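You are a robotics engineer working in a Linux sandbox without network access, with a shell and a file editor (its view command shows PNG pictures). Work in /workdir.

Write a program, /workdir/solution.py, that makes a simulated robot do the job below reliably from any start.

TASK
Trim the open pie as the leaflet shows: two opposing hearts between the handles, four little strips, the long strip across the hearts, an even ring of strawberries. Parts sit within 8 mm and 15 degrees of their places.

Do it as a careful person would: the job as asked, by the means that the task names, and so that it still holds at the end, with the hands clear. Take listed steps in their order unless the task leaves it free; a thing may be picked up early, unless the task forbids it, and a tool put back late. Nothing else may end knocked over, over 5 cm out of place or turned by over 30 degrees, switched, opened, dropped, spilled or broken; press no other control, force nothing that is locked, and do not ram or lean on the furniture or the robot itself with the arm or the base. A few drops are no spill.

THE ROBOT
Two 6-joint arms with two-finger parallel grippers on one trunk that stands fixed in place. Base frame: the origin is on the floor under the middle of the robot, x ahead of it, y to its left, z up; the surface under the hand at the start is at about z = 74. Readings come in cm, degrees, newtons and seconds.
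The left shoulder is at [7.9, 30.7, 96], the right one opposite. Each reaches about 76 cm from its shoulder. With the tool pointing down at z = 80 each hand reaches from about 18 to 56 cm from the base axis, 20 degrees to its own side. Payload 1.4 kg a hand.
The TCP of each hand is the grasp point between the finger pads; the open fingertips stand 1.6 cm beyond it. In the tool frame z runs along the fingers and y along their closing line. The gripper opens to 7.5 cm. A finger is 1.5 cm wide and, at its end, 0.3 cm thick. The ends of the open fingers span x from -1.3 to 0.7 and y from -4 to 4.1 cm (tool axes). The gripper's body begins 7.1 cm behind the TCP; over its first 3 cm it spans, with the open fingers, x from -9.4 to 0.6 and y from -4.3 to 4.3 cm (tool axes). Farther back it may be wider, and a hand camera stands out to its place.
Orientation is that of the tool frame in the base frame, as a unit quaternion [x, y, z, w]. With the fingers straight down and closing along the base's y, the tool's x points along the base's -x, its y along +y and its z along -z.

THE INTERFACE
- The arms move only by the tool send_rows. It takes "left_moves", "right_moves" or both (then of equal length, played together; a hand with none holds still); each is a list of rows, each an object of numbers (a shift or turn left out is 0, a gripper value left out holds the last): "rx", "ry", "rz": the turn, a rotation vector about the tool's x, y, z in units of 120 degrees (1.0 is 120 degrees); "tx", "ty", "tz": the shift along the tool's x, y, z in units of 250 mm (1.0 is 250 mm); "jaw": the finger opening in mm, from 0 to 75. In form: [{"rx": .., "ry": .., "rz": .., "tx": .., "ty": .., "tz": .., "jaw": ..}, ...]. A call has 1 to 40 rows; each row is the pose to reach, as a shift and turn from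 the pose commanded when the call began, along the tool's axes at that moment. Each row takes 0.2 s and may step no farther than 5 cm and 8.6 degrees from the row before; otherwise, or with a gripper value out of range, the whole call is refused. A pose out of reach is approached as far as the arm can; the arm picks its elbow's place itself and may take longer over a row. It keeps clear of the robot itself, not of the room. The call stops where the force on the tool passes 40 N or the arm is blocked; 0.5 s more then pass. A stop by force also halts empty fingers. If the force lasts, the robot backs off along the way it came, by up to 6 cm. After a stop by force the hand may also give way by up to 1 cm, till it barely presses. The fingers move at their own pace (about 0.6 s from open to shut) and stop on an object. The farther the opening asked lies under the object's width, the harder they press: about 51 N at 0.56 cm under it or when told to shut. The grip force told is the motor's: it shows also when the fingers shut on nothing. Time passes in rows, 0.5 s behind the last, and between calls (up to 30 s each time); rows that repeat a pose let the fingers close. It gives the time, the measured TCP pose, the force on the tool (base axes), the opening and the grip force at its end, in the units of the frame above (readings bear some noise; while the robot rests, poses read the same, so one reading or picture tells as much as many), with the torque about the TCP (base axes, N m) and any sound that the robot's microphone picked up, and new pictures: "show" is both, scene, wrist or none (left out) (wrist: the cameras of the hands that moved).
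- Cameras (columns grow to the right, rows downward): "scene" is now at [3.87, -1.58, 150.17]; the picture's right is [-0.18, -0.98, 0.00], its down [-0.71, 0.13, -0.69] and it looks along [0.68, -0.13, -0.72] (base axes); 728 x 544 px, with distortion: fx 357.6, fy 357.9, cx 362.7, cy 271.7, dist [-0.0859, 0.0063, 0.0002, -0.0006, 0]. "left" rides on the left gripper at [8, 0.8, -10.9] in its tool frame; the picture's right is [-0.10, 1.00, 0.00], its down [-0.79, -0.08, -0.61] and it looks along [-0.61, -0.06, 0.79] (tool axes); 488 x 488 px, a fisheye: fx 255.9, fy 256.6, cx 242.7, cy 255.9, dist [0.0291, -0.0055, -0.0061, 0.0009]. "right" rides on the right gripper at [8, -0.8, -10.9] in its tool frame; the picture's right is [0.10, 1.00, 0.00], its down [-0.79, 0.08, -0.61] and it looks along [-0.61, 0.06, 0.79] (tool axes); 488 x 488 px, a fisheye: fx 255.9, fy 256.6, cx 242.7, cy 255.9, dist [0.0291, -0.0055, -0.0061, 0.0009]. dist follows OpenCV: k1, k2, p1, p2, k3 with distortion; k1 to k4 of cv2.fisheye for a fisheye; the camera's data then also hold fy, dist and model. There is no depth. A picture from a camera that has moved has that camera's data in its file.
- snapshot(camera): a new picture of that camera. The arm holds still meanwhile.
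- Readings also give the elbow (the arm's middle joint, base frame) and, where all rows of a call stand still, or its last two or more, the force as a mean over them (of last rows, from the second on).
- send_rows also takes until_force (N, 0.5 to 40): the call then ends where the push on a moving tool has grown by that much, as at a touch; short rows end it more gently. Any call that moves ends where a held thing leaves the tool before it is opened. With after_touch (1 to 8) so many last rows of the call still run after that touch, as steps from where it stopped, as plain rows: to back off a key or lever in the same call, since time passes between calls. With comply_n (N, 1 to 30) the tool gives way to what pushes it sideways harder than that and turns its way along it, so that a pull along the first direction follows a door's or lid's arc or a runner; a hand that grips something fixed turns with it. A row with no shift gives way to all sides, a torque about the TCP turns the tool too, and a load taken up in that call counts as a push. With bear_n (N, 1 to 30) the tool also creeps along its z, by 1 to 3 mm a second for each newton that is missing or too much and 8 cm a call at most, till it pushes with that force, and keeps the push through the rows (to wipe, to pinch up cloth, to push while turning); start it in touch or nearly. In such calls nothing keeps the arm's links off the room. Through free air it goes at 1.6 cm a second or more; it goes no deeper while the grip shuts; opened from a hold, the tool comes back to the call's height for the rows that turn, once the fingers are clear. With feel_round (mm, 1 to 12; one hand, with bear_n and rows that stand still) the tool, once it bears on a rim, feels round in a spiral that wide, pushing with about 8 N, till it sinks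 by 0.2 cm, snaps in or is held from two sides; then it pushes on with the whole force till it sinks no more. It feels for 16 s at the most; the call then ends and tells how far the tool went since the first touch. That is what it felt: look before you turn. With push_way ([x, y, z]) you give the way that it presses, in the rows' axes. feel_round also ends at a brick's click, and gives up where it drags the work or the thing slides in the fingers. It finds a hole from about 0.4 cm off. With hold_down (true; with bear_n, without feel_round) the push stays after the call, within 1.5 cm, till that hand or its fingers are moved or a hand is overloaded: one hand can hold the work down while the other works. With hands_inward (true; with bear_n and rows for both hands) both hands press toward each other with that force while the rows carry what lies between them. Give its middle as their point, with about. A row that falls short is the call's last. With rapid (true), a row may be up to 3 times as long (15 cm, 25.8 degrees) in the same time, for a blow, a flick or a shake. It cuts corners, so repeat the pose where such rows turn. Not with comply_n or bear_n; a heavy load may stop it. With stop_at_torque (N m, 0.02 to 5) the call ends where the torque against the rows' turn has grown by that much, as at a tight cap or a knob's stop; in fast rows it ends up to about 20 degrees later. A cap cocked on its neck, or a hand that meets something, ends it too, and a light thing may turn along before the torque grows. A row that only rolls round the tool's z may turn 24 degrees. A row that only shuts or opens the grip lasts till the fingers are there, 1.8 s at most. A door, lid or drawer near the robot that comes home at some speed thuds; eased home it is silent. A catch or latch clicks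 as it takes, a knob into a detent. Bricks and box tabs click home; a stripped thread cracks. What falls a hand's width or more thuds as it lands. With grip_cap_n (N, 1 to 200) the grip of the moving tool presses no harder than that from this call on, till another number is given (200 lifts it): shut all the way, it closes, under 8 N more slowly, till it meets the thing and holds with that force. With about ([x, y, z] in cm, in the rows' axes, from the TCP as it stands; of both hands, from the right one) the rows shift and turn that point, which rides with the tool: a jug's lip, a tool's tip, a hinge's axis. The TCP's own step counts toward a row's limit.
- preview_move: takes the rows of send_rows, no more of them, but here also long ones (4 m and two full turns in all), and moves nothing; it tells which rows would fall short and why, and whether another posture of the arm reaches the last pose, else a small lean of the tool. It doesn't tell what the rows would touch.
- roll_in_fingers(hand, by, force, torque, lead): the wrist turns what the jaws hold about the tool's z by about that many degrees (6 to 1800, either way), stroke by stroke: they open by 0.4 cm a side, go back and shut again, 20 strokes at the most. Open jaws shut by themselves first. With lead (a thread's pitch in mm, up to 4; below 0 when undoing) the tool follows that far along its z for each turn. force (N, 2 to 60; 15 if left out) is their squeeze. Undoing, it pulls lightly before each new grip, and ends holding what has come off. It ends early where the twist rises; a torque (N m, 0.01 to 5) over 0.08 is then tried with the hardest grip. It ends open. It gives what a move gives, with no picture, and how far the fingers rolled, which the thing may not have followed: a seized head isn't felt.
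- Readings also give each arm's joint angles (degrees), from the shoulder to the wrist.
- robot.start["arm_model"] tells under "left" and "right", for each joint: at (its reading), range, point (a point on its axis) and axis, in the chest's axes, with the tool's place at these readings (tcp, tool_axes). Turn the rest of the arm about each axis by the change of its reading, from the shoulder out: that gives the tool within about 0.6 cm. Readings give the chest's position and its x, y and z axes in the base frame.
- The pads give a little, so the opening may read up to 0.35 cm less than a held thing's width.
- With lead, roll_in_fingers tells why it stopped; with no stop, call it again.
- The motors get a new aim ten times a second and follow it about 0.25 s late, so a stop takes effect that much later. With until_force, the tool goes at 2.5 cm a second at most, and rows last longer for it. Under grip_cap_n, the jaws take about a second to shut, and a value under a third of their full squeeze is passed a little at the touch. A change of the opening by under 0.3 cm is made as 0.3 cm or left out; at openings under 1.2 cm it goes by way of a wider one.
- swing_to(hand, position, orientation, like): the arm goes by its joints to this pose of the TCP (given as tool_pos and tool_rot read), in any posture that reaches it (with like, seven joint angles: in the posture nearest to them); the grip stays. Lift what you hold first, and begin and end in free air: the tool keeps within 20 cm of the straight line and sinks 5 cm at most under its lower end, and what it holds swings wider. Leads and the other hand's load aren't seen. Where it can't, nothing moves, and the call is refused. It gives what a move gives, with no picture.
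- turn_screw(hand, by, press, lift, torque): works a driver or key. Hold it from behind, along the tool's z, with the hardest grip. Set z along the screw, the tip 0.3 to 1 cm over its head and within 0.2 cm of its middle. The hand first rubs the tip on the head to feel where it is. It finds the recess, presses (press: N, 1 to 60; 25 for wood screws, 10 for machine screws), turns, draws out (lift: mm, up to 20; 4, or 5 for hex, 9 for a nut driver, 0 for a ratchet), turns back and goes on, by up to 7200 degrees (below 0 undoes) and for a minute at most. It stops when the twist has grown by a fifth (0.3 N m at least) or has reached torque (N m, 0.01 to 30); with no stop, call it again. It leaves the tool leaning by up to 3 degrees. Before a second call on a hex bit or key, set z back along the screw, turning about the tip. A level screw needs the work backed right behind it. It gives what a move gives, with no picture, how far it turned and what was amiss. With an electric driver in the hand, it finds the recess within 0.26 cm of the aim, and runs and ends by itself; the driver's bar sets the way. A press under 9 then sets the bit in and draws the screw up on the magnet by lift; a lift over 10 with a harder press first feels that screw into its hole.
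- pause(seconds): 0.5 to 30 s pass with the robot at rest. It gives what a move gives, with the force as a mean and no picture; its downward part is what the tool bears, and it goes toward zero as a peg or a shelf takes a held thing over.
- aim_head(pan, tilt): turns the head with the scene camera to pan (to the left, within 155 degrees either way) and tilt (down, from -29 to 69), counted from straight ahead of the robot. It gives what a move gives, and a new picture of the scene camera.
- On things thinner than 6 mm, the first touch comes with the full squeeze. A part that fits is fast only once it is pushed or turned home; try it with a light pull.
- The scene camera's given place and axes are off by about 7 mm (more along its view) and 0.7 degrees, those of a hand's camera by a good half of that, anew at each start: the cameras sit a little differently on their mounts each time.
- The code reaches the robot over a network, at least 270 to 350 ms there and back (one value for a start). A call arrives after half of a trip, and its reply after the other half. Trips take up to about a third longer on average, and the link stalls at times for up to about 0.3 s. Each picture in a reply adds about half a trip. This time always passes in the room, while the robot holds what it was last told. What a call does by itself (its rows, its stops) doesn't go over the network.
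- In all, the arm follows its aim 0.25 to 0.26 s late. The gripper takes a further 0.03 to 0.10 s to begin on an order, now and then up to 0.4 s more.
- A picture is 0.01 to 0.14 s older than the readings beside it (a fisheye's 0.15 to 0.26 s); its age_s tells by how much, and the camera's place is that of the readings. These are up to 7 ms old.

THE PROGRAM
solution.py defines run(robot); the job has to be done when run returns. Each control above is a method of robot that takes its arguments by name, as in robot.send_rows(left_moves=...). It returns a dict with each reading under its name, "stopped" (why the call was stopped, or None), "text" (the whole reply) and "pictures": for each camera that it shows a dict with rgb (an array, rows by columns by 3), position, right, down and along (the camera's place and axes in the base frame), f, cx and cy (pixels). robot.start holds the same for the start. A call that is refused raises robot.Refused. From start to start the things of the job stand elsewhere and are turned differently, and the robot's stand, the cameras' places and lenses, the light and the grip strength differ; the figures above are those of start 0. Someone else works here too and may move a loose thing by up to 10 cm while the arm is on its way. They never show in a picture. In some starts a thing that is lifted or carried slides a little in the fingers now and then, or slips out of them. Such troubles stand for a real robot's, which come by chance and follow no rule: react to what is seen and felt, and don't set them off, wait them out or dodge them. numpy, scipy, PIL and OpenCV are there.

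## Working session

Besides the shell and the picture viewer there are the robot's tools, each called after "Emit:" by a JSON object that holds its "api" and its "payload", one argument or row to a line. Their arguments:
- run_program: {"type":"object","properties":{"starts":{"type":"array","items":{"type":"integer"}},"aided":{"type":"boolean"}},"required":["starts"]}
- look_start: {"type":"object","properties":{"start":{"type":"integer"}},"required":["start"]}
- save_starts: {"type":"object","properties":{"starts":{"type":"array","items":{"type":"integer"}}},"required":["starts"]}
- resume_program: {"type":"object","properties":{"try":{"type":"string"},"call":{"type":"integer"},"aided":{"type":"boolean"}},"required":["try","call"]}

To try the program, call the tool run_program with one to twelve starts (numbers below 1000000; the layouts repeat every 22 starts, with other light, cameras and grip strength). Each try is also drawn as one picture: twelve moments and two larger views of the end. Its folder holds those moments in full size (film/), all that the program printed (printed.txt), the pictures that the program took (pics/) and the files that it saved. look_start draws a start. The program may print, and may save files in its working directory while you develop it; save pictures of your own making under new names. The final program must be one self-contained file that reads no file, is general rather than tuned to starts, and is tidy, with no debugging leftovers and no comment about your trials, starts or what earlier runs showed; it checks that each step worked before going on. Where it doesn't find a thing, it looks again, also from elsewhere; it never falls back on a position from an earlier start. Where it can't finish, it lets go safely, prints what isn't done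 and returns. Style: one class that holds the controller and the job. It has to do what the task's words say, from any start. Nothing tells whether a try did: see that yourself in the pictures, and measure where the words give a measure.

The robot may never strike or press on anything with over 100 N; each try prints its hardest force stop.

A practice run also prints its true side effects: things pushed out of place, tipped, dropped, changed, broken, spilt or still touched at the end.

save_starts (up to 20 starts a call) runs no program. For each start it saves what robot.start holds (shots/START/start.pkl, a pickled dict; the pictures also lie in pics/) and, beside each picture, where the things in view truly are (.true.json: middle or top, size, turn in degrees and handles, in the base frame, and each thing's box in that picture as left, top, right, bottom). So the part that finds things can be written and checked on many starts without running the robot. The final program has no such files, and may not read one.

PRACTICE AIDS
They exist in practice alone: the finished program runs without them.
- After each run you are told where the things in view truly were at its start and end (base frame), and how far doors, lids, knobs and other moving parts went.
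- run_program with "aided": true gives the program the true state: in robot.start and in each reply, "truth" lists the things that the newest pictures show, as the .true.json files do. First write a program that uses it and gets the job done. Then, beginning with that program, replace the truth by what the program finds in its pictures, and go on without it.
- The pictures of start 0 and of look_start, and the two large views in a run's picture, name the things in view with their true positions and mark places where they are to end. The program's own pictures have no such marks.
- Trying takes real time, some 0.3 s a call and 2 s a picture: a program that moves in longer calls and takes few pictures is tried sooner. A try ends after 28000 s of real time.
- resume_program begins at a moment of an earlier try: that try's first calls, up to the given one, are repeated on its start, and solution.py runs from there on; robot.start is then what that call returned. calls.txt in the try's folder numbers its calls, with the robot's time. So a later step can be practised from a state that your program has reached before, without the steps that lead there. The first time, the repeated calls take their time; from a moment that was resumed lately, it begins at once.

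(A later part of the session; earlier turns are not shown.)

```bash
cd /workdir && cat src/p3_move.py src/p4_plan.py
```

```text
    # ---- Moving ----

    def call(self, control, **arguments):
        """Use one of the robot's controls, and keep its readings."""
        before = {hand: self.joints(hand)[0] for hand in HANDS}
        self.reading = getattr(self.robot, control)(**arguments)
        for hand, arm in self.arms.items():
            arm.lean = np.clip(arm.lean + (self.joints(hand)[0] - before[hand]) / BACKLASH, -1, 1)

    def swing(self, hand, q):
        """Go by the robot's own means. After that it is known which pose the next rows count from."""
        pose = shift(arm_base(hand)) @ forward(q)
        self.call("swing_to", hand=hand, position=pose[:3, 3].tolist(),
                  orientation=Rotation.from_matrix(pose[:3, :3]).as_quat().tolist())
        self.arms[hand].command, self.arms[hand].in_step = q, not self.reading["stopped"]

    def with_lead(self, hand, path, push):
        """What to ask of the joints so that they follow a path in spite of their friction and of a push
        that the tool is to exert. Also gives the way in which each joint moves last, if it clearly does."""
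        arm, steps = self.arms[hand], np.diff(path, axis=0)
        ways = np.sign(steps) * (abs(steps) > 0.002) * (np.ptp(path, axis=0) > 0.08)
        ways[0] = ways[1]
        levers = (forward(path[-1] + np.eye(6))[:, :3, 3] - forward(path[-1])[:3, 3]) * np.degrees(0.01)
        middle = arm.sag + levers @ push / STIFFNESS
        lead, last, asked = arm.command - path[0], np.zeros(6), []
        for q, way in zip(path[1:], ways):
            last = np.where(way == 0, last, way)
            wanted = np.where(last == 0, np.clip(lead, middle - arm.lag, middle + arm.lag), middle + last * arm.lag)
            lead = lead + np.clip(wanted - lead, -0.75, 0.75)
            asked.append(q + lead)
        return np.array(asked), last * (last * (path[-1] - path[len(path) // 2]) > 0.1)

    def send(self, paths, jaw=None, look=False, pace=1.0, pushes=None):
        """Lead the arms along paths of joint readings, easing in and out."""
        paths = {hand: np.vstack([self.joints(hand), path]) for hand, path in paths.items()}
        steps = np.array([unrigid(inverse(forward(path[:-1])) @ forward(path[1:])) for path in paths.values()])
        effort = np.maximum(length(steps[..., :3]) / 2.8, length(steps[..., 3:]) / 5.8).max(0) / pace
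        run = np.r_[0, np.cumsum(effort + 1e-6)]
        legs = int(run[-1] / 20) + 1
        count = int(run[-1] / legs) + 3
        speed = np.r_[0, 0, np.minimum(np.minimum(np.arange(count), np.arange(count)[::-1]) + 1, 3), 0]
        for leg in range(legs):
            pictured = look and leg == legs - 1
            at = (leg + np.cumsum(np.r_[speed, [0] * pictured]) / speed.sum()) * run[-1] / legs
            moves, asked, ways = {}, {}, {}
            for hand, path in paths.items():
                part = np.transpose([np.interp(at, run, joint) for joint in path.T])
                asked[hand], ways[hand] = self.with_lead(hand, part, pushes[hand] if pushes else np.zeros(3))
                rows = unrigid(inverse(forward(self.arms[hand].command)) @ forward(asked[hand])) / ROW_UNITS
                grip = {} if jaw is None else {"jaw": 10.0 * jaw}
                moves[hand + "_moves"] = [dict(zip(ROW_KEYS, row.tolist()), **grip) for row in rows]
            self.call("send_rows", **moves, show="wrist" if pictured else "none")
            for hand in paths:
                self.note_arrival(hand, asked[hand][-1], ways[hand] * (pushes is None))
            if self.reading["stopped"]:
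                raise Trouble(self.reading["stopped"])
        for hand in paths if look else ():
            self.study(self.make_view(hand, self.reading["pictures"][hand]))

    def note_arrival(self, hand, asked, way):
        """Keep track of the commanded pose, and learn how far the joints trail it."""
        arm, q = self.arms[hand], self.joints(hand)
        arm.command, arm.parked = asked, False
        if self.reading["stopped"]:
            arm.command, arm.in_step = q, False
        elif q[2] > 20:
            error = np.clip(asked - q - arm.sag - way * arm.lag, -0.4, 0.4) * (way != 0)
            arm.sag += 0.2 * error
            arm.lag = np.clip(arm.lag + 0.1 * error * way, 0.5 * FRICTION_LAG, 2.5 * FRICTION_LAG)

    def set_jaw(self, hand, opening, cap=200.0, rows=2):
        moves = {hand + "_moves": [{"jaw": 10.0 * min(opening, 7.5)}] * rows}
        self.call("send_rows", **moves, grip_cap_n=cap, show="none")
        self.note_arrival(hand, self.arms[hand].command, np.zeros(6))

    def grip_force(self, hand):
        return self.reading[hand + "_grip_force"]

    def pinch(self, hand, width, gap):
        """Take hold of a soft thing without denting it, then fix the opening so that the grip can't tighten.

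        The fingers shut in steps of 0.3 cm, so the opening that they start from decides how hard they end.
        """
        for less in (0.0, 0.14, 0.07):
            if less:
                self.set_jaw(hand, width + gap + 0.3 - less)
            self.set_jaw(hand, 0.0, cap=3.2 if width > 3 else 2.0)
            if self.grip_force(hand) > 5.5:
                self.call("pause", seconds=0.5)
            if self.jaw(hand) < 0.5 * width:
                break
            if self.grip_force(hand) > 1.9:
                self.set_jaw(hand, self.jaw(hand), rows=1)
                return True
        return False

    def pinch_thin(self, hand, width):
        """The force cap would crush a thin thing, so the fingers make one short step from just beside it."""
        for less in (0.0, 0.1, 0.2):
            if less:
                self.set_jaw(hand, width + NARROW_GAP + 0.2)
            self.set_jaw(hand, width + 0.31 - less)
            self.set_jaw(hand, self.jaw(hand) - 0.41, rows=1)
            self.call("pause", seconds=0.7)
            if self.grip_force(hand) > 1.1:
                return True
        return False

    def line(self, hand, pose):
        """The joints' path for a straight move to a pose."""
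        start, parts = self.tool_pose(hand), np.linspace(0, 1, 9)[1:, None]
        path = self.joints_for(hand, start @ rigid(parts * unrigid(inverse(start) @ pose)))
        swivel = path[-1, 0] - self.joints(hand)[0]
        path[:, 0] += parts[:, 0] * BACKLASH * (np.sign(swivel) - self.arms[hand].lean) * (abs(swivel) > 0.08)
        return np.clip(path, JOINT_LOW - 2, JOINT_HIGH + 2)

    def reach(self, hand, pose, **options):
        self.send({hand: self.line(hand, pose)}, pace=0.5, **options)

    def settle(self, hand, pose):
        """Go straight to a pose, and make up for what the joints fall short by."""
        for within in (0.18, 0.2, 0.25, 0.3):
            self.reach(hand, pose)
            if length(self.tool_pose(hand)[:3, 3] - pose[:3, 3]) < within:
                break

    def come_down(self, hand, target, above):
        """Stop just above a pose until the hand's camera confirms the aim, then go down to it."""
        for _ in range(3):
            self.reach(hand, raised(target(), above), look=True)
            if length(self.tool_pose(hand)[:2, 3] - target()[:2, 3]) < 0.4:
                break
        self.settle(hand, target())

    def rise(self, hand, **options):
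        self.reach(hand, raised(self.tool_pose(hand), HOVER), **options)

    def travel(self, hand, q, **options):
        """Go to other joint readings, in an arc that is high enough to clear what lies between."""
        arm = self.arms[hand]
        if not arm.in_step:
            self.swing(hand, self.joints(hand))
        points = np.vstack(hand_points(max(self.jaw(hand), options.get("jaw", 0.0))))
        if arm.held:
            points = np.vstack([points, apply(arm.held.seat, SHAPES[arm.held.thing.kind])])
        heights, parts = self.heights()[-1], np.linspace(0, 1, 25)[1:, None]
        straight = self.joints(hand) + parts * (q - self.joints(hand))
        arc = np.minimum(1.5 * np.sin(np.pi * parts), 1) * [0, -1, 0, 0, 0, 0]

        def risk(lift):
            room = clearance(apply(self.tool_pose(hand, straight + lift * arc), points), heights)
            return np.sum(np.maximum(2.0 - room, 0) ** 2) + 0.3 * lift

        self.send({hand: straight + min((0, 2, 4, 7, 10, 14, 19, 25), key=risk) * arc}, **options)

    def park(self, hands=HANDS):
        for hand in hands:
            arm, q = self.arms[hand], PARKED * [SIDE[hand], 1, 1, 1, 1, 1]
            if self.looks == 0:
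                self.swing(hand, q)
            elif not arm.parked:
                self.travel(hand, q)
            arm.parked = True

    def make_way_for(self, hand):
        self.park(other for other in HANDS if other != hand)

    # ---- Looking about ----

    def survey(self, pan, tilt):
        self.park()
        self.call("aim_head", pan=pan, tilt=tilt)
        self.spread[self.head, self.head] += (0.15 * HEAD_SPREAD) ** 2
        view = self.make_view("scene", self.reading["pictures"]["scene"])
        self.study(view)
        return view

    def look_at(self, hand, spot, twist=0.0):
        """Take a close picture of a spot from a safe height."""
        aside, tilt, distance = combinations([0, -20, 20, -45, 45], np.arange(-20, 55, 7), [10, 13, 16, 20, 25, 32, 40])
        heading = bearing(spot - arm_base(hand)) + twist + aside
        tools = shift(spot) @ hand_turn(heading, tilt) @ shift(np.c_[0 * tilt - 1.5, 0 * tilt, -distance])
        costs = self.awkwardness(hand, tools) + distance / 8 + abs(aside) / 40
        costs[clearance(apply(tools, np.vstack(hand_points(4.0))), np.maximum(self.heights()[-1], CRUST)) < 4] = np.inf
        if np.isfinite(costs.min()):
            self.make_way_for(hand)
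            self.travel(hand, self.joints_for(hand, tools[np.argmin(costs)]), jaw=5.0, look=True)

    def nearer_hand(self, spot):
        return min(HANDS, key=lambda hand: length(spot - arm_base(hand)))

    def search(self, kind):
        """Look again at the loose things of a kind. Seek lost ones from the head, then all over the table."""
        def missing():
            return [thing for thing in (self.pie, *self.parts) if thing.kind == kind and thing.lost]

        loose = [thing for thing in (self.pie, *self.resting()) if thing.kind == kind and thing.place is None]
        for thing in [thing for thing in loose if thing.origin is not None][:3]:
            for twist in (0.0, 40.0):
                self.look_at(self.nearer_hand(self.position(thing)), self.position(thing), twist)
        for aim in HEAD_AIMS:
            if missing():
                self.survey(*aim)
        for y, x in zip(*combinations(np.arange(-60.0, 45.0, 20.0), [42.0, 62.0])):
            spot = np.array([x, y, BOARD])
            if missing() and self.table[cells(spot)]:
                self.look_at(self.nearer_hand(spot), spot)

    def get_bearings(self):
        """Map the table, and let each hand's camera see the things from several sides to learn its errors."""
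        self.park()
        self.call("aim_head", pan=HEAD_AIMS[0][0], tilt=HEAD_AIMS[0][1])
        view = self.make_view("scene", self.reading["pictures"]["scene"])
        self.map_table(view)
        self.study(view)
        if self.pie.lost:
            self.search("pie")
        if self.pie.lost:
            raise Trouble("the pie was not found")
        for hand in HANDS:
            spots = [self.position(self.pie) + [0, 0, FILLING - TABLE]]
            others = [self.position(part) for part in self.resting() if self.nearer_hand(self.position(part)) == hand]
            for twist in (0.0, 45.0, -45.0, 0.0, 30.0):
                self.look_at(hand, spots[-1], twist)
                spots.append(max(others + spots[:1], key=lambda spot: length(spot - np.array(spots)).min()))
        self.map_table(self.survey(*HEAD_AIMS[0]))

    # ---- Planning ----

    def heights(self, without=(), only=None):
        """Maps of how high things stand, each grown by one of the MARGINS."""
        heights = np.where(self.clutter, np.float32(CLUTTER), self.ground) if only is None else 0 * self.ground
        if only is None and self.pie.origin is not None:
            pie = self.pose(self.pie)
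            for shape, top in ((HANDLE_SHAPES[0], HANDLE), (HANDLE_SHAPES[1], HANDLE), (SHAPES["pie"], CRUST),
                               (revolved([(0.0, 11.4)], 48), CRUST - 0.4), (revolved([(0.0, 11.0)], 48), FILLING)):
                draw(heights, apply(pie, shape), top)
        parts = [part for part in (self.resting() if only is None else only) if part not in without and not part.lost]
        for points in sorted((apply(self.pose(part), SHAPES[part.kind]) for part in parts), key=lambda p: p[:, Z].max()):
            draw(heights, points, points[:, Z].max())
        return [cv2.dilate(heights, disc(margin / CELL)) for margin in MARGINS]

    def awkwardness(self, hand, tools):
        """A cost for each tool pose, from the joints' nearness to their ends; infinite if out of reach."""
        q = self.joints_for(hand, tools)
        room = np.minimum(q - JOINT_LOW, JOINT_HIGH - q)
        room[..., 2] = np.minimum(room[..., 2], q[..., 2] + self.arm_errors(hand, self.state)[1][2] - STRAIGHTEST - 0.1)
        tilt = np.degrees(np.arccos(np.clip(-tools[..., Z, Z], -1, 1)))
        costs = 1.5 * np.sum(np.maximum(1 - room / JOINT_COMFORT, 0) ** 2, -1) + (tilt / 45) ** 2 + (q[..., 5] / 180) ** 2
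        return np.where(room.min(-1) > 0, costs, np.inf)

    def pose_costs(self, hand, tools, jaw, maps):
        """How hard it is for the hand to come down to each of these poses; infinite where it can't."""
        costs = self.awkwardness(hand, tools)
        able = np.isfinite(costs)
        if able.any():
            ends, body = (apply(tools[able], points) for points in hand_points(jaw))
            blocked = (clearance(ends, maps[0]) < -0.1) | (clearance(body, maps[2]) < 0.25)
            tight = (0.7 * (clearance(ends, maps[1]) < -0.1) + 0.2 * (clearance(ends, maps[2]) < -0.1)
                     + np.maximum(1.5 - clearance(body, maps[2]), 0))
            above = self.awkwardness(hand, raised(tools[able], HOVER))
            costs[able] = np.where(blocked, np.inf, np.maximum(costs[able], above) + tight)
        return costs

    def hold_costs(self, hand, holds, poses, maps):
        """The cost of each hold for each of a thing's poses."""
        return np.array([hold.cost + self.pose_costs(hand, poses @ hold.tool, hold.jaw, maps) for hold in holds])

    def free_spots(self, thing, lean):
        """Poses in which a thing could be put down for a while: by spot, by turn, and all those alike."""
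        taken = self.heights(without=[thing])[0] > BOARD + 0.1
        edges = cv2.morphologyEx(self.ground, cv2.MORPH_GRADIENT, disc(1)) > 0
        room = CELL * ndimage.distance_transform_edt(self.table & ~taken & ~self.reserved)
        level = CELL * ndimage.distance_transform_edt(~edges)
        size = length(SHAPES[thing.kind][:, :2]).max()
        spots = np.c_[tuple(combinations(np.arange(31.0, 62.0, 3.5), np.arange(-58.0, 45.0, 3.5)))]
        spots = spots[(room[cells(spots)] > size + 2.8) & (level[cells(spots)] > size + 1.0)]
        spots = spots[np.argsort(length(spots - self.position(thing)[:2]))][::len(spots) // 60 + 1]
        yaws = np.arange(0, 360 if lean else SYMMETRY[thing.kind], 15.0)
        poses = np.array([resting_pose(thing.kind, spot, self.ground[cells(spot)], yaws, lean) for spot in spots])
        poses = poses.reshape(-1, 4, 4)
        return poses[:, None] if lean else alike(thing.kind, poses)

    def plan(self, thing, goals, relay=False):
        """The best move that brings a thing to one of the goals or, with relay, to a spot on the way there."""
        lying = thing.kind == "berry" and self.is_lying(thing)
        holds, maps = holds_for(thing.kind, lying), self.heights(without=[thing])
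        starts, ends = alike(thing.kind, self.pose(thing)), goals[None]
        take = {hand: self.hold_costs(hand, holds, starts, maps) for hand in HANDS}
        if relay:
            ends = self.free_spots(thing, LYING_TILT * lying)
        put = {hand: np.full((len(holds),) + ends.shape[:2], np.inf) for hand in HANDS}
        onward = np.full(len(ends), np.inf if relay else 0.0)
        for hand in HANDS if ends.size and goals.size else ():
            finish = self.hold_costs(hand, holds, goals, maps).min(1) if relay else np.full(len(holds), np.inf)
            useful = np.flatnonzero(np.isfinite(np.minimum(take[hand].min(1), finish)))
            if len(useful):
                put[hand][useful] = self.hold_costs(hand, [holds[k] for k in useful], ends, maps)
            onward = np.minimum(onward, (put[hand].min(2) + finish[:, None]).min(0) + RELAY_COST)
        best, carry = None, 0.015 * length(ends[..., :3, 3] - self.position(thing))
        for hand in HANDS if ends.size else ():
            costs = take[hand].min(1)[:, None, None] + put[hand] + onward[:, None] + carry
            k, end, like = np.unravel_index(np.argmin(costs), costs.shape)
            if np.isfinite(costs[k, end, like]) and (best is None or costs[k, end, like] < best.cost):
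                best = Record(thing=thing, hand=hand, hold=holds[k], start=starts[np.argmin(take[hand][k])],
                              goal=ends[end, like], cost=costs[k, end, like] + thing.setbacks)
        return best

    def best_move(self, things, goals_of):
        """The easiest move that brings one of the things to its goals, or nearer to them."""
        moves = [self.plan(thing, goals_of(thing)) for thing in things]
        cheapest = min((move.cost for move in moves if move), default=np.inf)
        for thing in sorted(things, key=lambda thing: thing.setbacks) if cheapest > RELAY_COST + 2 else ():
            moves.append(self.plan(thing, goals_of(thing), relay=True))
            if moves[-1]:
                break
        return min(filter(None, moves), key=lambda move: move.cost, default=None)

    def move_aside(self, things):
        """The easiest move that takes one of the things to a free spot."""
        def spots(thing):
            return self.free_spots(thing, LYING_TILT * (thing.kind == "berry" and self.is_lying(thing))).reshape(-1, 4, 4)

        moves = (self.plan(thing, spots(thing)) for thing in sorted(things, key=lambda thing: thing.setbacks))
        return next(filter(None, moves), None)
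```

```bash
cd /workdir && cat src/p5_job.py; cat dev/build.py dev/devlog.py
```

```text
    # ---- Handling the parts ----

    def pick(self, move):
        """Take a thing in the planned hold, steering by the hand's camera."""
        hand, thing, hold = move.hand, move.thing, move.hold

        def target():
            pose = max(alike(thing.kind, self.pose(thing)), key=lambda pose: np.sum(pose[:3, :3] * move.start[:3, :3]))
            change = unrigid(inverse(move.start) @ pose)
            if thing.lost or length(change[:3]) > 1.5 or length(change[3:]) > 20:
                raise Trouble(f"a {thing.kind} is not where it was")
            return pose @ hold.tool

        def cost(gap):
            return self.pose_costs(hand, target()[None], hold.width + gap, self.heights([thing]))[0]

        self.make_way_for(hand)
        gap = WIDE_GAP if cost(WIDE_GAP) < cost(NARROW_GAP) + 0.5 else NARROW_GAP
        self.travel(hand, self.joints_for(hand, raised(target(), HOVER)), jaw=hold.width + gap, look=True)
        if not np.isfinite(cost(gap - 0.3)):
            raise Trouble(f"there is no room to take a {thing.kind} this way")
        self.come_down(hand, target, 2.5 if thing.kind == "berry" else 1.5)
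        if not (self.pinch(hand, hold.width, gap) if hold.width > 1.2 else self.pinch_thin(hand, hold.width)):
            self.suppose(thing, self.pose(thing), [0.5, 0.5, 0.05, 0.3, 0.3, 10.0])
            self.set_jaw(hand, hold.width + gap)
            raise Trouble(f"the fingers did not get a {thing.kind} properly")
        seat = rigid(unrigid(inverse(self.tool_pose(hand)) @ target()) * [1, 0, 1, 0, 1, 0]) @ inverse(hold.tool)
        squashed = apply(seat, SHAPES[thing.kind]) * [1, min(self.jaw(hand) / hold.width, 1), 1]
        self.arms[hand].held = Record(thing=thing, seat=seat, shape=apply(inverse(seat), squashed), jaw=hold.jaw)
        self.suppose(thing, seat, SEATED, hand)
        thing.place = None
        self.rise(hand, look=True)

    def check_grip(self, hand):
        held = self.arms[hand].held
        if self.grip_force(hand) < 0.55:
            self.let_go(hand, spread=(1.5, 30.0))
            held.thing.lost = True
            raise Trouble(f"a {held.thing.kind} slipped out of the fingers")

    def let_go(self, hand, spread=(0.3, 5.0)):
        held = self.arms[hand].held
        pose, self.arms[hand].held = self.pose(held.thing), None
        self.suppose_resting(held.thing, pose[:3, 3], self.yaw(held.thing, pose),
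                             held.thing.kind == "berry" and pose[Z, Z] < 0.8, spread)
        self.set_jaw(hand, held.jaw)

    def put(self, hand, goal):
        """Set the held thing down in a pose, steering by the hand's camera. A pose on the pie rides with it."""
        held, pie, on_pie = self.arms[hand].held, self.pose(self.pie), self.on_pie(goal[:3, 3])

        def target():
            self.check_grip(hand)
            moved = self.pose(self.pie) @ inverse(pie) if on_pie else np.eye(4)
            if on_pie and (self.pie.lost or length(apply(moved, goal[None, :3, 3])[0] - goal[:3, 3]) > 2.0):
                raise Trouble("the pie is not where it was")
            if clearance(apply(moved @ goal, 0.7 * SHAPES[held.thing.kind]), self.heights()[0]) < -0.2:
                raise Trouble(f"there is no room to put down a {held.thing.kind}")
            return raised(moved @ goal @ inverse(self.local_pose(held.thing)), 0.05)

        self.travel(hand, self.joints_for(hand, raised(target(), HOVER)), look=True)
        self.come_down(hand, target, 1.2)
        self.let_go(hand)
        self.rise(hand, look=True)

    def put_away(self, hand):
        """Set the held thing down on the easiest free spot."""
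        held = self.arms[hand].held
        poses = self.free_spots(held.thing, LYING_TILT * (self.pose(held.thing)[Z, Z] < 0.3)).reshape(-1, 4, 4)
        costs = self.pose_costs(hand, poses @ inverse(held.seat), held.jaw, self.heights())
        if not np.isfinite(costs).any():
            raise Trouble(f"there is no free spot for a {held.thing.kind}")
        self.put(hand, poses[np.argmin(costs + 0.02 * length(poses[:, :3, 3] - self.position(held.thing)))])

    def recover(self, hand):
        """After trouble: get the hand up and empty."""
        for _ in range(3):
            try:
                if self.arms[hand].held:
                    self.check_grip(hand)
                tips = apply(self.tool_pose(hand), hand_points(self.jaw(hand))[0])
                if clearance(tips, self.heights()[0]) < HOVER - 1:
                    self.rise(hand, look=True)
                if self.arms[hand].held:
                    self.put_away(hand)
                return
            except (Trouble, self.robot.Refused) as trouble:
                print("Trouble:", trouble)

    def carry_out(self, move):
        try:
            self.pick(move)
            self.put(move.hand, move.goal)
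        except (Trouble, self.robot.Refused) as trouble:
            print("Trouble:", trouble)
            move.thing.setbacks += 1
            self.recover(move.hand)

    # ---- Sliding the pie ----

    def pie_frame(self):
        """The pie's pose with y along its handles and x away from the robot."""
        return max(self.pose(self.pie) @ turn(Z, np.array([90.0, 270.0])), key=lambda pose: pose[X, X])

    def hooks(self, distance):
        """Poses in the pie's frame in which the shut fingers stand behind the handles, to pull it that far."""
        frame, hooks = self.pie_frame(), {}
        maps = self.heights(without=[part for part in self.parts if not self.is_on_pie(part)])
        inward, tilt = combinations(np.arange(0.0, 50.0, 8.0), np.arange(38.0, 56.0, 3.0))
        for hand in HANDS:
            tools = (shift([3.05 + HOOK_GAP, SIDE[hand] * 14.5, HANDLE - TABLE - 0.2])
                     @ hand_turn(-SIDE[hand] * inward, tilt) @ shift([-0.7, 0, 0.7]))
            costs = sum(self.awkwardness(hand, raised(frame @ shift([-along, 0, 0]) @ tools, above))
                        for along in (0.0, distance + HOOK_GAP) for above in (0.0, HOVER))
            room = clearance(apply(frame @ tools, hand_points(0.0)[1]), maps[0])
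            costs += np.where(room < -0.15, np.inf, (inward / 30) ** 2)
            if not np.isfinite(costs.min()):
                return None
            hooks[hand] = tools[np.argmin(costs)]
        return hooks

    def is_on_pie(self, part):
        return part.origin is not None and self.on_pie(self.position(part))

    def swept(self, distance, hooks):
        """The points that the pie, and the hands that pull it, pass through."""
        pie = [revolved([(0.0, 11.2), (1.6, 12.1), (3.2, 12.9)], 90), apply(turn(Z, 90), np.vstack(HANDLE_SHAPES))]
        hands = [apply(hook, np.vstack(hand_points(0.0))) for hook in hooks.values()]
        along = self.pie_frame() @ shift(np.linspace(0.2, 1.0, 30)[:, None] * [-distance, 0, 0])
        return np.vstack([*apply(along, np.vstack(pie + hands)), apply(self.pie_frame(), np.vstack(hands))])

    def in_the_way(self, distance, hooks):
        swept = self.swept(distance, hooks)
        return [part for part in self.resting() if not part.lost and not self.is_on_pie(part)
                and clearance(swept, self.heights(only=[part])[1]) < 0.3]

    def slide_pie(self, distance):
        """Pull the pie toward the robot, with a finger behind each handle."""
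        hooks = self.hooks(distance)
        for hand in HANDS:
            self.travel(hand, self.joints_for(hand, raised(self.pie_frame() @ hooks[hand], HOVER)), jaw=3.0, look=True)
            self.set_jaw(hand, 0.0)
        if self.pie.lost or self.in_the_way(distance, hooks):
            raise Trouble("the pie's way is not clear")
        for hand in HANDS:
            self.come_down(hand, lambda: self.pie_frame() @ hooks[hand], 3.0)
        frame, before = self.pie_frame(), self.pose(self.pie)
        try:
            self.drag(frame, hooks, distance + HOOK_GAP)
        finally:
            done = max(-self.hook_shifts(frame, hooks)[:, X].mean() - HOOK_GAP, 0.0)
            self.suppose(self.pie, shift(-done * frame[:3, X]) @ before, [1.0, 1.0, 0.02, 0.02, 0.02, 5.0])
            self.take_along(before)
            for clear in ([0.0, 0.0, 0.0], HOOK_GAP * frame[:3, X], [0.0, 0.0, HOVER]):
                self.send({hand: self.line(hand, shift(clear) @ self.tool_pose(hand)) for hand in HANDS}, pace=0.5)
        for hand in HANDS:
            self.reach(hand, raised(self.tool_pose(hand), 3.0), jaw=4.0, look=True)

    def hook_shifts(self, frame, hooks):
        return np.array([(inverse(frame) @ self.tool_pose(hand) - hooks[hand])[:3, 3] for hand in HANDS])

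    def drag(self, frame, hooks, distance):
        """Pull in short steps, each with just the force that it takes. A finger that rides up bears down."""
        forces, got, rise, step, stalls = np.zeros(2), np.zeros(2), np.zeros(2), HOOK_GAP, 0
        while got.mean() < distance - 0.5 and stalls < 3 and rise.max() < 1.8:
            aims = np.minimum(0.7 * got + 0.3 * got.mean() + step, distance)
            pushes = -np.c_[forces, np.zeros(2), 2.0 * np.maximum(rise - 0.5, 0)] @ frame[:3, :3].T
            self.send({hand: self.line(hand, frame @ shift([-aim, 0, 0]) @ hooks[hand]) for hand, aim in zip(HANDS, aims)},
                      pace=0.25, pushes=dict(zip(HANDS, pushes)))
            before, (got, _, rise) = got, self.hook_shifts(frame, hooks).T * [[-1], [1], [1]]
            progress = np.mean(got - before)
            stalls = (stalls + 1) * (progress < 0.3 and forces.max() == PULL_FORCE)
            forces = np.clip(forces + np.clip(3.0 * (aims - got), -1.5, 2.0), 0.0, PULL_FORCE)
            step = np.clip(2.0 * progress, 0.8, 2.0)

    def pull_needed(self):
        """How far the pie should come so that both hands can work all over it, as far as the boards allow."""
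        frame = self.pie_frame()
        boards = cv2.dilate(self.ground, disc(1.2 / CELL))
        for distance in np.arange(28.0):
            middle, further = apply(frame, np.array([[-distance, 0, 0], [-distance - 1, 0, 0]]))
            reaches = [length((middle - arm_base(hand))[:2]) for hand in HANDS]
            front = further[:2] + circle(11.0, 72)[20:53]
            if max(reaches) < 52 or further[X] < 41 or boards[cells(front)].max() > TABLE + 0.1:
                break
        return distance if distance > 3 and self.hooks(distance) else 0.0

    def fetch_pie(self):
        """Bring the pie within easy reach, after clearing its way."""
        for _ in range(16):
            distance = self.pull_needed()
            if not distance:
                break
            hooks, lane = self.hooks(distance), np.zeros(MAP_SHAPE, np.uint8)
            draw(lane, self.swept(distance, hooks), 1)
            self.reserved, blockers = lane > 0, self.in_the_way(distance, hooks)
            try:
                if blockers:
                    move = self.move_aside(blockers)
                    if move is None:
                        break
                    self.carry_out(move)
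                else:
                    self.slide_pie(distance)
            except (Trouble, self.robot.Refused) as trouble:
                print("Trouble:", trouble)
                for hand in HANDS:
                    self.recover(hand)
            if self.pie.lost:
                self.search("pie")
        self.reserved[:] = False

    # ---- The job ----

    def goals(self, index):
        """The poses that are right for a place of the design."""
        kind, along, across, yaw = DESIGN[index]
        pie = self.pose(self.pie)
        floor = FILLING + PASTRY_THICKNESS * (kind == "long strip")
        return alike(kind, resting_pose(kind, (pie @ [along, across, 0, 1])[:2], floor, bearing(pie[:3, X]) + yaw))

    def miss(self, part, index):
        """How far a part is from a place: in cm, and in degrees."""
        errors = unrigid(inverse(self.goals(index)) @ self.pose(part))
        return length(errors[0, :3]), (90.0 * self.is_lying(part) if part.kind == "berry" else length(errors[:, 3:]).min())

    def open_places(self):
        """Match the parts that lie right with their places, and give the places that are left, in their order."""
        for part in self.resting():
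            slack, part.place = 1.0 + 0.4 * (part.place is not None or part.setbacks > 2), None
            for index in (index for index, (kind, *_) in enumerate(DESIGN) if kind == part.kind and not part.lost):
                distance, angle = self.miss(part, index)
                if distance < 0.45 * slack and angle < 8.0 * slack:
                    part.place = index
        places = set(range(len(DESIGN))) - {part.place for part in self.parts}
        kinds = [kind for kind, *_ in DESIGN]
        return sorted(places, key=lambda index: (kinds.index(kinds[index]), -self.goals(index)[0, X, 3]))

    def next_move(self, places):
        """The move that best serves the first of the open places, or another of its kind."""
        kind = DESIGN[places[0]][0]
        loose = [part for part in self.resting() if part.place is None and not part.lost]
        parts = [part for part in loose if part.kind == kind]
        strays = [part for part in loose if self.is_on_pie(part)]
        if any(part.kind != kind for part in strays):
            return self.move_aside(strays)
        parts = strays or parts
        standing = [part for part in parts if not self.is_lying(part)]
        places = [index for index in places if DESIGN[index][0] == kind]
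        if strays:
            places.sort(key=lambda index: self.miss(strays[0], index)[0])
        for index in places[:3] if standing else ():
            move = self.best_move(standing, lambda part: self.goals(index))
            if move:
                return move
        lying = [part for part in parts if self.is_lying(part)]
        move = self.best_move(lying, lambda part: self.free_spots(part, RIGHTING_LEAN)[:, 0])
        neighbours = [other for other in loose if any(0 < length(self.position(other) - self.position(part)) < 8 for part in parts)]
        return move or self.move_aside(neighbours)

    def trim(self):
        """Fill the open places one by one, until a last look finds them all filled."""
        checked, searches = False, 0
        for _ in range(70):
            places = self.open_places()
            move = self.next_move(places) if places and not self.pie.lost else None
            if move:
                self.carry_out(move)
                checked = False
            elif not places and not checked:
                self.inspect()
                checked = True
            elif places and searches < 4:
                self.search("pie" if self.pie.lost else DESIGN[places[0]][0])
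                searches += 1
            else:
                break

    def inspect(self):
        middle = self.position(self.pie) + [0, 0, FILLING - TABLE]
        for twist in (-30.0, 30.0):
            self.look_at(self.nearer_hand(middle), middle, twist)

    def run(self):
        try:
            self.get_bearings()
            self.fetch_pie()
            self.trim()
        except (Trouble, self.robot.Refused) as trouble:
            print("Trouble:", trouble)
        for hand in HANDS:
            self.recover(hand)
        self.park()
        left = range(len(DESIGN)) if self.pie.origin is None else self.open_places()
        print("Not done: " + ", ".join(DESIGN[index][0] for index in left) if left else "The pie is trimmed.")


def run(robot):
    PieTrimmer(robot).run()
import sys,glob
core=''.join(open(f).read() for f in sorted(glob.glob('/workdir/src/p?_*.py')))
mode=sys.argv[1] if len(sys.argv)>1 else 'dev'
if mode!='final':
    core+='\nVERBOSE, STOP = %r, %r\n'%('v' in sys.argv[2:],mode)+open('/workdir/dev/devlog.py').read()
if mode.startswith('x'):
    core+=open('/workdir/dev/%s.py'%mode).read()
compile(core,'solution.py','exec')
open('/workdir/solution.py','w').write(core); print(mode,len(core.splitlines()),'lines')


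import pickle, time, traceback, os
LIMIT, SEARCHES = 2200, 3
np.set_printoptions(precision=2, suppress=True, linewidth=200)
NAME = {'thick pastry heart': 'heart', 'little pastry strip': 'little strip', 'long pastry strip': 'long strip', 'hulled strawberry': 'berry', 'open strawberry pie': 'pie'}


def plain(x):
    if isinstance(x, Record):
        return {'__rec__': id(x), **{k: plain(v) for k, v in x.__dict__.items()}}
    if isinstance(x, dict):
        return {k: plain(v) for k, v in x.items()}
    if isinstance(x, list):
        return [plain(v) for v in x]
    return x


class Dev(PieTrimmer):
    n = 0
    stage = ''
    maps = None

    def say(self, *a):
        print('%3d %5.1f' % (self.n, self.reading['t']), *a, flush=True)

    def name(self, t):
        return 'pie' if t is self.pie else '%s%d' % (t.kind.replace(' ', '_'), self.parts.index(t))

    def call(self, control, **a):
        self.n += 1
        if self.reading['t'] > LIMIT:
            raise TimeoutError('dev time limit')
        super().call(control, **a)
        self.calls = getattr(self, 'calls', [])
        self.calls.append(dict(n=self.n, control=control, stage=self.stage, cmd={h: self.arms[h].command.copy() for h in HANDS}, hands=[h for h in HANDS if h + '_moves' in a],
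                               r={k: v for k, v in self.reading.items() if k != 'pictures'}))
        if self.reading['stopped']:
            self.say('STOPPED', self.reading['stopped'])

    def dump(self, name):
        d = {k: v for k, v in self.__dict__.items() if k not in ('robot', 'calls', 'ground', 'table', 'clutter', 'reserved', 'maps')}
        d['reading'] = dict(self.reading, pictures={c: {k: v for k, v in p.items() if k != 'rgb'} for c, p in self.reading['pictures'].items()})
        d['maps'] = [cv2.imencode('.png', m.astype(np.uint8))[1] for m in (self.ground > 74.1, self.table, self.clutter, self.reserved)]
        pickle.dump(plain(d), open(name, 'wb'))

    def study(self, view):
        self.dump('s%03d_%s.pkl' % (self.n, view.camera))
        before = [t.lost for t in (self.pie, *self.parts)]
        cam = self.camera_pose(view)
        t0 = time.process_time()
        super().study(view)
        now = self.camera_pose(view)
        ch = [('-' if t.lost else '+') + self.name(t) for t, b in zip((self.pie, *self.parts), before) if t.lost != b]
        held = view.camera != 'scene' and self.arms[view.camera].held
        self.say('   look', view.camera, self.stage, '%.1fs' % (time.process_time() - t0), 'cam', unrigid(inverse(cam) @ now), 'seen', sum(t.seen == self.looks for t in self.parts), 'pie' * (self.pie.seen == self.looks), *ch,
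                 *(('held', held.thing.seen == self.looks, self.state[held.thing.slots]) if held else ()))

    def truth_of(self, t):
        T = [x for x in self.reading.get('truth') or [] if NAME.get(x['name']) == t.kind]
        if T:
            x = min(T, key=lambda x: length(self.position(t)[:2] - x['centre'][:2]))
            return 'true %s yaw %s tilt %s' % (x['centre'], x['yaw'], x['tilt'])
        return ''

    def reach(self, hand, pose, **o):
        super().reach(hand, pose, **o)
        if VERBOSE:
            self.say('      reach err', self.tool_pose(hand)[:3, 3] - pose[:3, 3], unrigid(inverse(pose) @ self.tool_pose(hand))[3:], 'F', self.reading[hand + '_ft_force'])

    def settle(self, hand, pose):
        super().settle(hand, pose)
        self.say('     settled', self.tool_pose(hand)[:3, 3] - pose[:3, 3])

    def set_jaw(self, hand, jaw, **o):
        b = self.jaw(hand)
        super().set_jaw(hand, jaw, **o)
        self.grips = getattr(self, 'grips', []) + ['%d>%d/%d' % (b * 100 + .5, self.jaw(hand) * 100 + .5, self.grip_force(hand) * 10 + .5)]

    def pinch(self, *a):
        self.grips = []
        ok = super().pinch(*a)
        self.say('     grip', ok, *self.grips)
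        return ok

    def pinch_thin(self, hand, *a):
        self.grips = []
        ok = super().pinch_thin(hand, *a)
        self.say('     grip', ok, *self.grips, self.jaw(hand), self.grip_force(hand))
        return ok

    def pick(self, m):
        tool = m.start @ m.hold.tool
        tilt = lambda p: np.degrees(np.arccos(-p[2, 2]))
        self.say('PICK', self.name(m.thing), m.hand, 'cost %.1f' % m.cost, 'at', m.start[:3, 3], 'lying' * int(m.start[2, 2] < .8), 'to', m.goal[:3, 3], 'tilt %.0f/%.0f' % (tilt(tool), tilt(m.goal @ m.hold.tool)), 'w', m.hold.width, 'jaw %.1f' % m.hold.jaw, 'q', self.joints_for(m.hand, tool).round())
        self.stage = 'pick'
        super().pick(m)

    def put(self, hand, goal):
        t = self.arms[hand].held.thing
        self.stage = 'put'
        super().put(hand, goal)
        i = min((i for i, d in enumerate(DESIGN) if d[0] == t.kind), key=lambda i: self.miss(t, i)[0])
        self.say('PUT', self.name(t), 'seen' if t.seen == self.looks else 'LOST' if t.lost else 'UNSEEN', self.position(t), 'yaw %.0f' % self.yaw(t), 'lying' * int(self.is_lying(t)), 'off', self.position(t) - goal[:3, 3], 'miss %d %.2f %.0f' % (i, *self.miss(t, i)) if self.is_on_pie(t) else '', self.truth_of(t))
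        self.stage = ''

    def slide_pie(self, d):
        self.say('SLIDE', d, self.position(self.pie), self.yaw(self.pie))
        self.stage = 'slide'
        super().slide_pie(d)
        self.stage = ''
        self.say('SLID', self.position(self.pie), self.yaw(self.pie), self.pie.lost, self.truth_of(self.pie))

    def send(self, paths, **o):
        super().send(paths, **o)
        if o.get('pushes'):
            self.say('      loaded', *[(self.tool_pose(h)[:3, 3], (self.arms[h].command - self.joints(h)).round(1), o['pushes'][h].round(1)) for h in paths])

    def search(self, kind):
        self.say('SEARCH', kind)
        self.searches = getattr(self, 'searches', 0) + 1
        if self.searches > SEARCHES:
            raise TimeoutError('dev search limit')
        super().search(kind)

    def world(self):
        for t in (self.pie, *self.parts):
            self.say('  ', self.name(t), 'LOST' * t.lost, *((self.position(t), 'yaw %.0f' % self.yaw(t), 'lying' * int(self.is_lying(t)), t.place, '%.2f %.0f' % self.miss(t, t.place) if t.place is not None else '') if t.origin is not None else ()))

    def get_bearings(self):
        super().get_bearings()
        self.world()
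        self.dump('world.pkl')
        if STOP == 'bearings':
            raise Trouble('stop')

    def fetch_pie(self):
        super().fetch_pie()
        if STOP == 'fetch':
            raise Trouble('stop')

    def run(self):
        t0 = time.time()
        try:
            super().run()
        except Exception:
            print(traceback.format_exc())
        self.world()
        self.dump('end.pkl')
        pickle.dump(self.calls, open('calls.pkl', 'wb'))
        print('real %.0f s, cpu %.0f s' % (time.time() - t0, time.process_time()))


def run(robot):
    import contextlib, sys
    with open('log.txt', 'w') as f, contextlib.redirect_stdout(f):
        Dev(robot).run()
    L = open('log.txt').read().splitlines()
    print('\n'.join(x[:110] for x in L if x.startswith(('Trouble', 'Not done', 'The pie', 'real', 'Traceback')))[-900:])
```

```bash
cd /workdir && tail -n 12 src/p1_head.py && sed -n 1,225p src/p2_see.py
```

```text
    steps = np.arange(-np.ceil(reach) - 3, np.ceil(reach) + 3.1, 0.5)
    lines, steps = pixels[:, None] + steps[:, None] * normals[:, None], steps[1:-1]
    offsets, found = np.zeros(len(pixels)), np.zeros(len(pixels), bool)
    for field in fields:
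        drop = -8 * ndimage.gaussian_filter1d(sample(field, lines), 2.0, axis=1, order=1, mode="nearest")
        before, here, after = drop[:, :-2], drop[:, 1:-1], drop[:, 2:]
        peak = (here >= before) & (here > after) & (here > 0.35) & (abs(steps) <= reach)
        best = np.argmax(peak * np.minimum(here, 1.0) * np.exp(-(steps / reach) ** 2), 1)
        at = np.arange(len(best)), best
        fine = 0.25 * (before[at] - after[at]) / np.minimum(before[at] - 2 * here[at] + after[at], -1e-6)
        offsets, found = np.where(found, offsets, steps[best] + np.clip(fine, -0.3, 0.3)), found | peak[at]
    return offsets, found


class PieTrimmer:
    def __init__(self, robot):
        self.robot, self.reading = robot, robot.start
        self.state, self.spread = np.zeros(0), np.zeros((0, 0))
        self.head = self.allot(HEAD_SPREAD)
        self.arms = {hand: self.new_arm(hand) for hand in HANDS}
        self.pie = self.new_thing("pie")
        self.parts = [self.new_thing(kind) for kind, *_ in DESIGN]
        self.tint, self.looks = {}, 0
        self.ground = np.full(MAP_SHAPE, TABLE, np.float32)
        self.table, self.clutter = np.ones(MAP_SHAPE, bool), np.zeros(MAP_SHAPE, bool)
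        self.reserved = np.zeros(MAP_SHAPE, bool)

    # ---- What is known: the filter's state ----

    def allot(self, spread):
        slots = np.arange(len(spread)) + len(self.state)
        self.state = np.r_[self.state, np.zeros(len(spread))]
        self.spread = np.pad(self.spread, (0, len(spread)))
        self.spread[slots, slots] = np.square(spread)
        return slots

    def new_arm(self, hand):
        q = self.joints(hand)
        mount = inverse(shift(arm_base(hand)) @ forward(q)) @ self.told_pose(self.reading["pictures"][hand])
        arm = Record(slots=self.allot(ARM_SPREAD), mount=mount, last_look=q, lean=0.0, command=q, in_step=False,
                     lag=FRICTION_LAG.copy(), sag=np.zeros(6), parked=False, held=None)
        self.state[arm.slots[SLACK]] = BACKLASH
        return arm

    def new_thing(self, kind):
        return Record(kind=kind, slots=self.allot(np.zeros(6)), origin=None, hand=None, seen=-1, lost=True,
                      place=None, setbacks=0, doubts=0)

    def joints(self, hand):
        angles, side = self.reading[hand + "_joint angles"], SIDE[hand]
        return np.array([-side * angles[0], angles[1], angles[3] - ELBOW_KINK, angles[4] + ELBOW_KINK,
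                         -side * (angles[5] - 90), -side * angles[6]])

    def jaw(self, hand):
        return self.reading[hand + "_gripper_width"]

    def arm_errors(self, hand, state):
        """Where the arm's base truly is, and by how much its joints truly differ from their readings."""
        arm = self.arms[hand]
        errors = state[..., arm.slots]
        offset = errors[..., OFFSET] + errors[..., LOCAL]
        offset[..., 0] -= errors[..., SLACK] * arm.lean
        return shift(arm_base(hand)) @ rigid(errors[..., STAND]), offset

    def tool_pose(self, hand, q=None, state=None):
        base, offset = self.arm_errors(hand, self.state if state is None else state)
        return base @ forward((self.joints(hand) if q is None else q) + offset)

    def joints_for(self, hand, pose):
        base, offset = self.arm_errors(hand, self.state)
        return backward(inverse(base) @ pose) - offset

    @staticmethod
    def told_pose(picture):
        pose = shift(picture["position"])
        left, _, right = np.linalg.svd(np.transpose([picture[axis] for axis in ("right", "down", "along")]))
        pose[:3, :3] = left @ right
        return pose

    def camera_pose(self, view, state=None):
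        state = self.state if state is None else state
        if view.camera == "scene":
            return self.told_pose(view.lens) @ rigid(state[..., self.head])
        arm = self.arms[view.camera]
        return self.tool_pose(view.camera, state=state) @ arm.mount @ rigid(state[..., arm.slots[MOUNT]])

    def local_pose(self, thing, state=None):
        """A thing's pose in the room, or in the hand that holds it."""
        if thing.kind == "fingers":
            return thing.origin
        error = rigid((self.state if state is None else state)[..., thing.slots])
        pose = error @ thing.origin
        pose[..., :3, 3] = error[..., :3, 3] + thing.origin[:3, 3]
        return pose

    def pose(self, thing, state=None):
        pose = self.local_pose(thing, state)
        return self.tool_pose(thing.hand, state=state) @ pose if thing.hand else pose

    def position(self, thing):
        return self.pose(thing)[:3, 3]

    def suppose(self, thing, pose, spread, hand=None):
        """Forget where the thing was, and take it to be about here."""
        thing.origin, thing.hand = pose, hand
        self.state[thing.slots] = self.spread[thing.slots] = self.spread[:, thing.slots] = 0
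        self.spread[thing.slots, thing.slots] = np.square(spread)

    def suppose_resting(self, thing, spot, yaw, lying=False, spread=(1.5, 30.0)):
        floor, doubt = self.floor_under(thing, spot)
        pose = resting_pose(thing.kind, spot, floor, yaw, LYING_TILT * lying)
        rock = 0.02 if thing is self.pie else 0.3 + 10 * doubt
        spin = 0.0 if thing.kind == "berry" and not lying else spread[1]
        self.suppose(thing, pose, [spread[0], spread[0], doubt, rock, rock, spin])

    def floor_under(self, thing, spot):
        """The height of what a thing at this spot rests on, and how sure that is."""
        if thing is self.pie:
            return TABLE, 0.02
        if self.on_pie(spot):
            under = [other for other in self.resting() if other is not thing and other.kind == "heart"
                     and thing.kind == "long strip" and length(self.position(other)[:2] - spot[:2]) < 5]
            return FILLING + PASTRY_THICKNESS * bool(under), 0.08
        around = self.ground[cells(spot[:2] + circle(1.5, 8))]
        if np.ptp(around) == 0:
            return float(around[0]), 0.04
        return (TABLE + BOARD) / 2, 0.4

    def on_pie(self, spot):
        return self.pie.origin is not None and length(spot[:2] - self.position(self.pie)[:2]) < 12.0

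    def resting(self):
        return [part for part in self.parts if part.origin is not None and not part.hand]

    def is_lying(self, thing):
        return self.pose(thing)[Z, Z] < 0.8

    def yaw(self, thing, pose=None):
        pose = self.pose(thing) if pose is None else pose
        return bearing(pose[:3, Z] if thing.kind == "berry" and pose[Z, Z] < 0.8 else pose[:3, X])

    # ---- Seeing ----

    def make_view(self, camera, picture):
        """Turn a picture into colour fields, and mark what the hand itself hides."""
        view = Record(camera=camera, lens=picture)
        image = cv2.GaussianBlur(np.asarray(picture["rgb"], np.float32), (0, 0), 0.8)
        view.hidden = np.ones(image.shape[:2], np.uint8)
        view.hidden[4:-4, 4:-4] = 0
        if camera != "scene":
            rows, columns = np.indices(view.hidden.shape)
            view.hidden[np.hypot(columns - picture["cx"], rows - picture["cy"]) > 1.08 * picture["f"]] = 1
        if camera not in self.tint:
            pixels = self.pixels(view, np.c_[(*combinations(np.arange(28, 76), np.arange(-70, 40)),
                                              np.full(48 * 110, TABLE))])
            colours = sample(image, pixels)[:, 0]
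            grey = colours[(colours.min(1) > 50) & (np.ptp(colours, axis=1) < 0.22 * colours.max(1))]
            self.tint[camera] = np.median(grey / grey.mean(1, keepdims=True), 0) if len(grey) else np.ones(3)
        view.image = image / self.tint[camera].astype(np.float32)
        red, green, blue = np.moveaxis(view.image, -1, 0)
        redness = (red - green) / (red + green + 8)
        cream = np.clip(((green - blue) / (green + blue + 30) - 0.2 * np.maximum(redness, 0)) / 0.085, 0, 1)
        ripe = 1.15 * np.log(np.maximum(red - green, 17) + 10) + 2.35 * np.maximum((red - blue) / (red + blue + 8), 0.45)
        view.fields = {"ripe": cv2.morphologyEx(ripe - 4.85, cv2.MORPH_CLOSE, disc(2)), "red": np.clip(redness / 0.45, 0, 1), "cream": cream,
                       "pale": np.clip((0.38 - redness) / 0.3, 0, 1), "filling": np.clip((redness - 0.12) / 0.4, 0, 1),
                       "blue": np.clip((blue - red) / (blue + red + 20) / 0.065, 0, 1),
                       "dark": -np.log(red + 12) / 0.7, "bright": np.log(red + 12) / 0.3}
        return view

    def pixels(self, view, points):
        return project(view.lens, apply(inverse(self.camera_pose(view)), points))

    def hide_hand(self, view):
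        jaw, tool = self.jaw(view.camera), self.tool_pose(view.camera)
        for solid in (*fingers(FINGER_END, jaw), *fingers(FINGER_ROOT, jaw), PALM, MOTOR):
            fill_hull(view.hidden, self.pixels(view, apply(tool, solid)), 1, rim=3)

    def silhouettes(self, view, things, rim):
        mask = np.zeros_like(view.hidden)
        into_camera = inverse(self.camera_pose(view))
        for thing in things:
            points = apply(into_camera @ self.pose(thing), SHAPES[thing.kind])
            if unit(points.mean(0))[Z] > 0.1:
                fill_hull(mask, project(view.lens, points), 1, rim)
        return mask

    def edges_of(self, view, thing, eye):
        """The outlines of a thing that can be followed: points, normals, colour fields and model error."""
        if thing.kind == "pie":
            return [(*filling_outline(eye), ["filling"], 0.08), (*handles_outline(eye), ["blue"], 0.06)]
        if thing.kind == "fingers":
            pairs = [outline(finger, eye, 70) for finger in fingers(FINGER_END, self.jaw(view.camera))]
            return [(points[points[:, Z] > -0.5], normals[points[:, Z] > -0.5], ["dark"], 0.03)
                    for points, normals in pairs]
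        points, normals = outline(self.arms[thing.hand].held.shape if thing.hand else SHAPES[thing.kind], eye, 40)
        real = (thing.kind != "heart") | (abs(points[:, X]) > 0.9) | (points[:, Y] < 0)
        if thing.kind == "berry":
            return [(points, normals, *((["ripe"], 0.12) if self.is_on_pie(thing) else (["red", "ripe"], 0.035)))]
        return [(points[real], normals[real], ["pale", "cream"], 0.035)]

    def fit(self, view, thing):
        """Pull a thing's outline onto the edges in a view. Gives the filter's update and how well it fits."""
        camera_slots = self.head if view.camera == "scene" else self.arms[view.camera].slots
        slots = thing.slots if thing.hand and thing.kind != "fingers" else np.r_[camera_slots, thing.slots]
        prior = self.spread[np.ix_(slots, slots)]
        nudges = np.zeros((len(slots) + 1, len(self.state)))
        nudges[np.arange(len(slots)) + 1, slots] = 1e-3
        others = [other for other in self.parts if other is not thing and not other.lost]
        covered = self.silhouettes(view, others, 2) | view.hidden
        behind_pie = covered | self.silhouettes(view, [self.pie] * (thing is not self.pie and not self.pie.lost), 2)
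        change, reach, focal = np.zeros(len(slots)), None, view.lens["f"]
        result = Record(shown=0.0, misfit=1.0, surprise=0.0, gain=None)
        for rounds_left in range(12, 0, -1):
            states = self.state + nudges
            states[:, slots] += change
            poses = self.pose(thing, states)
            relative = inverse(self.camera_pose(view, states)) @ poses
            if unit(relative[0, :3, 3])[Z] < 0.2:
                return result
            found, total, shown = [], 0, 0
            for points, normals, fields, error in self.edges_of(view, thing, inverse(relative[0])[:3, 3]):
                if not len(points):
                    continue
                seen_at = apply(relative, points)
                normals = normals @ relative[0, :3, :3].T
                pixels = project(view.lens, seen_at[0])
                across = unit(project(view.lens, seen_at[0] + 0.01 * normals) - pixels)
                scale = focal / length(seen_at[0])
                slope = 1e3 * np.einsum("nkj,kj->kn", seen_at[1:] - seen_at[0], normals) * scale[:, None]
                if reach is None:
                    reach = np.clip(2 + 2.5 * np.sqrt(np.sum(slope @ prior * slope, 1).mean()), 4, 70)
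                offset, good = find_edges([view.fields[name] for name in fields], pixels, across, reach)
                low = apply(poses[0], points)[:, Z] < FILLING - 0.5
                free = [np.where(low, sample(behind_pie, at, 1)[:, 0], sample(covered, at, 1)[:, 0]) == 0
                        for at in (pixels, pixels + offset[:, None] * across)]
                total, shown = total + len(points), shown + free[0].sum()
                miss = np.sum(rays(view.lens, pixels + offset[:, None] * across) * normals, 1) * focal
```

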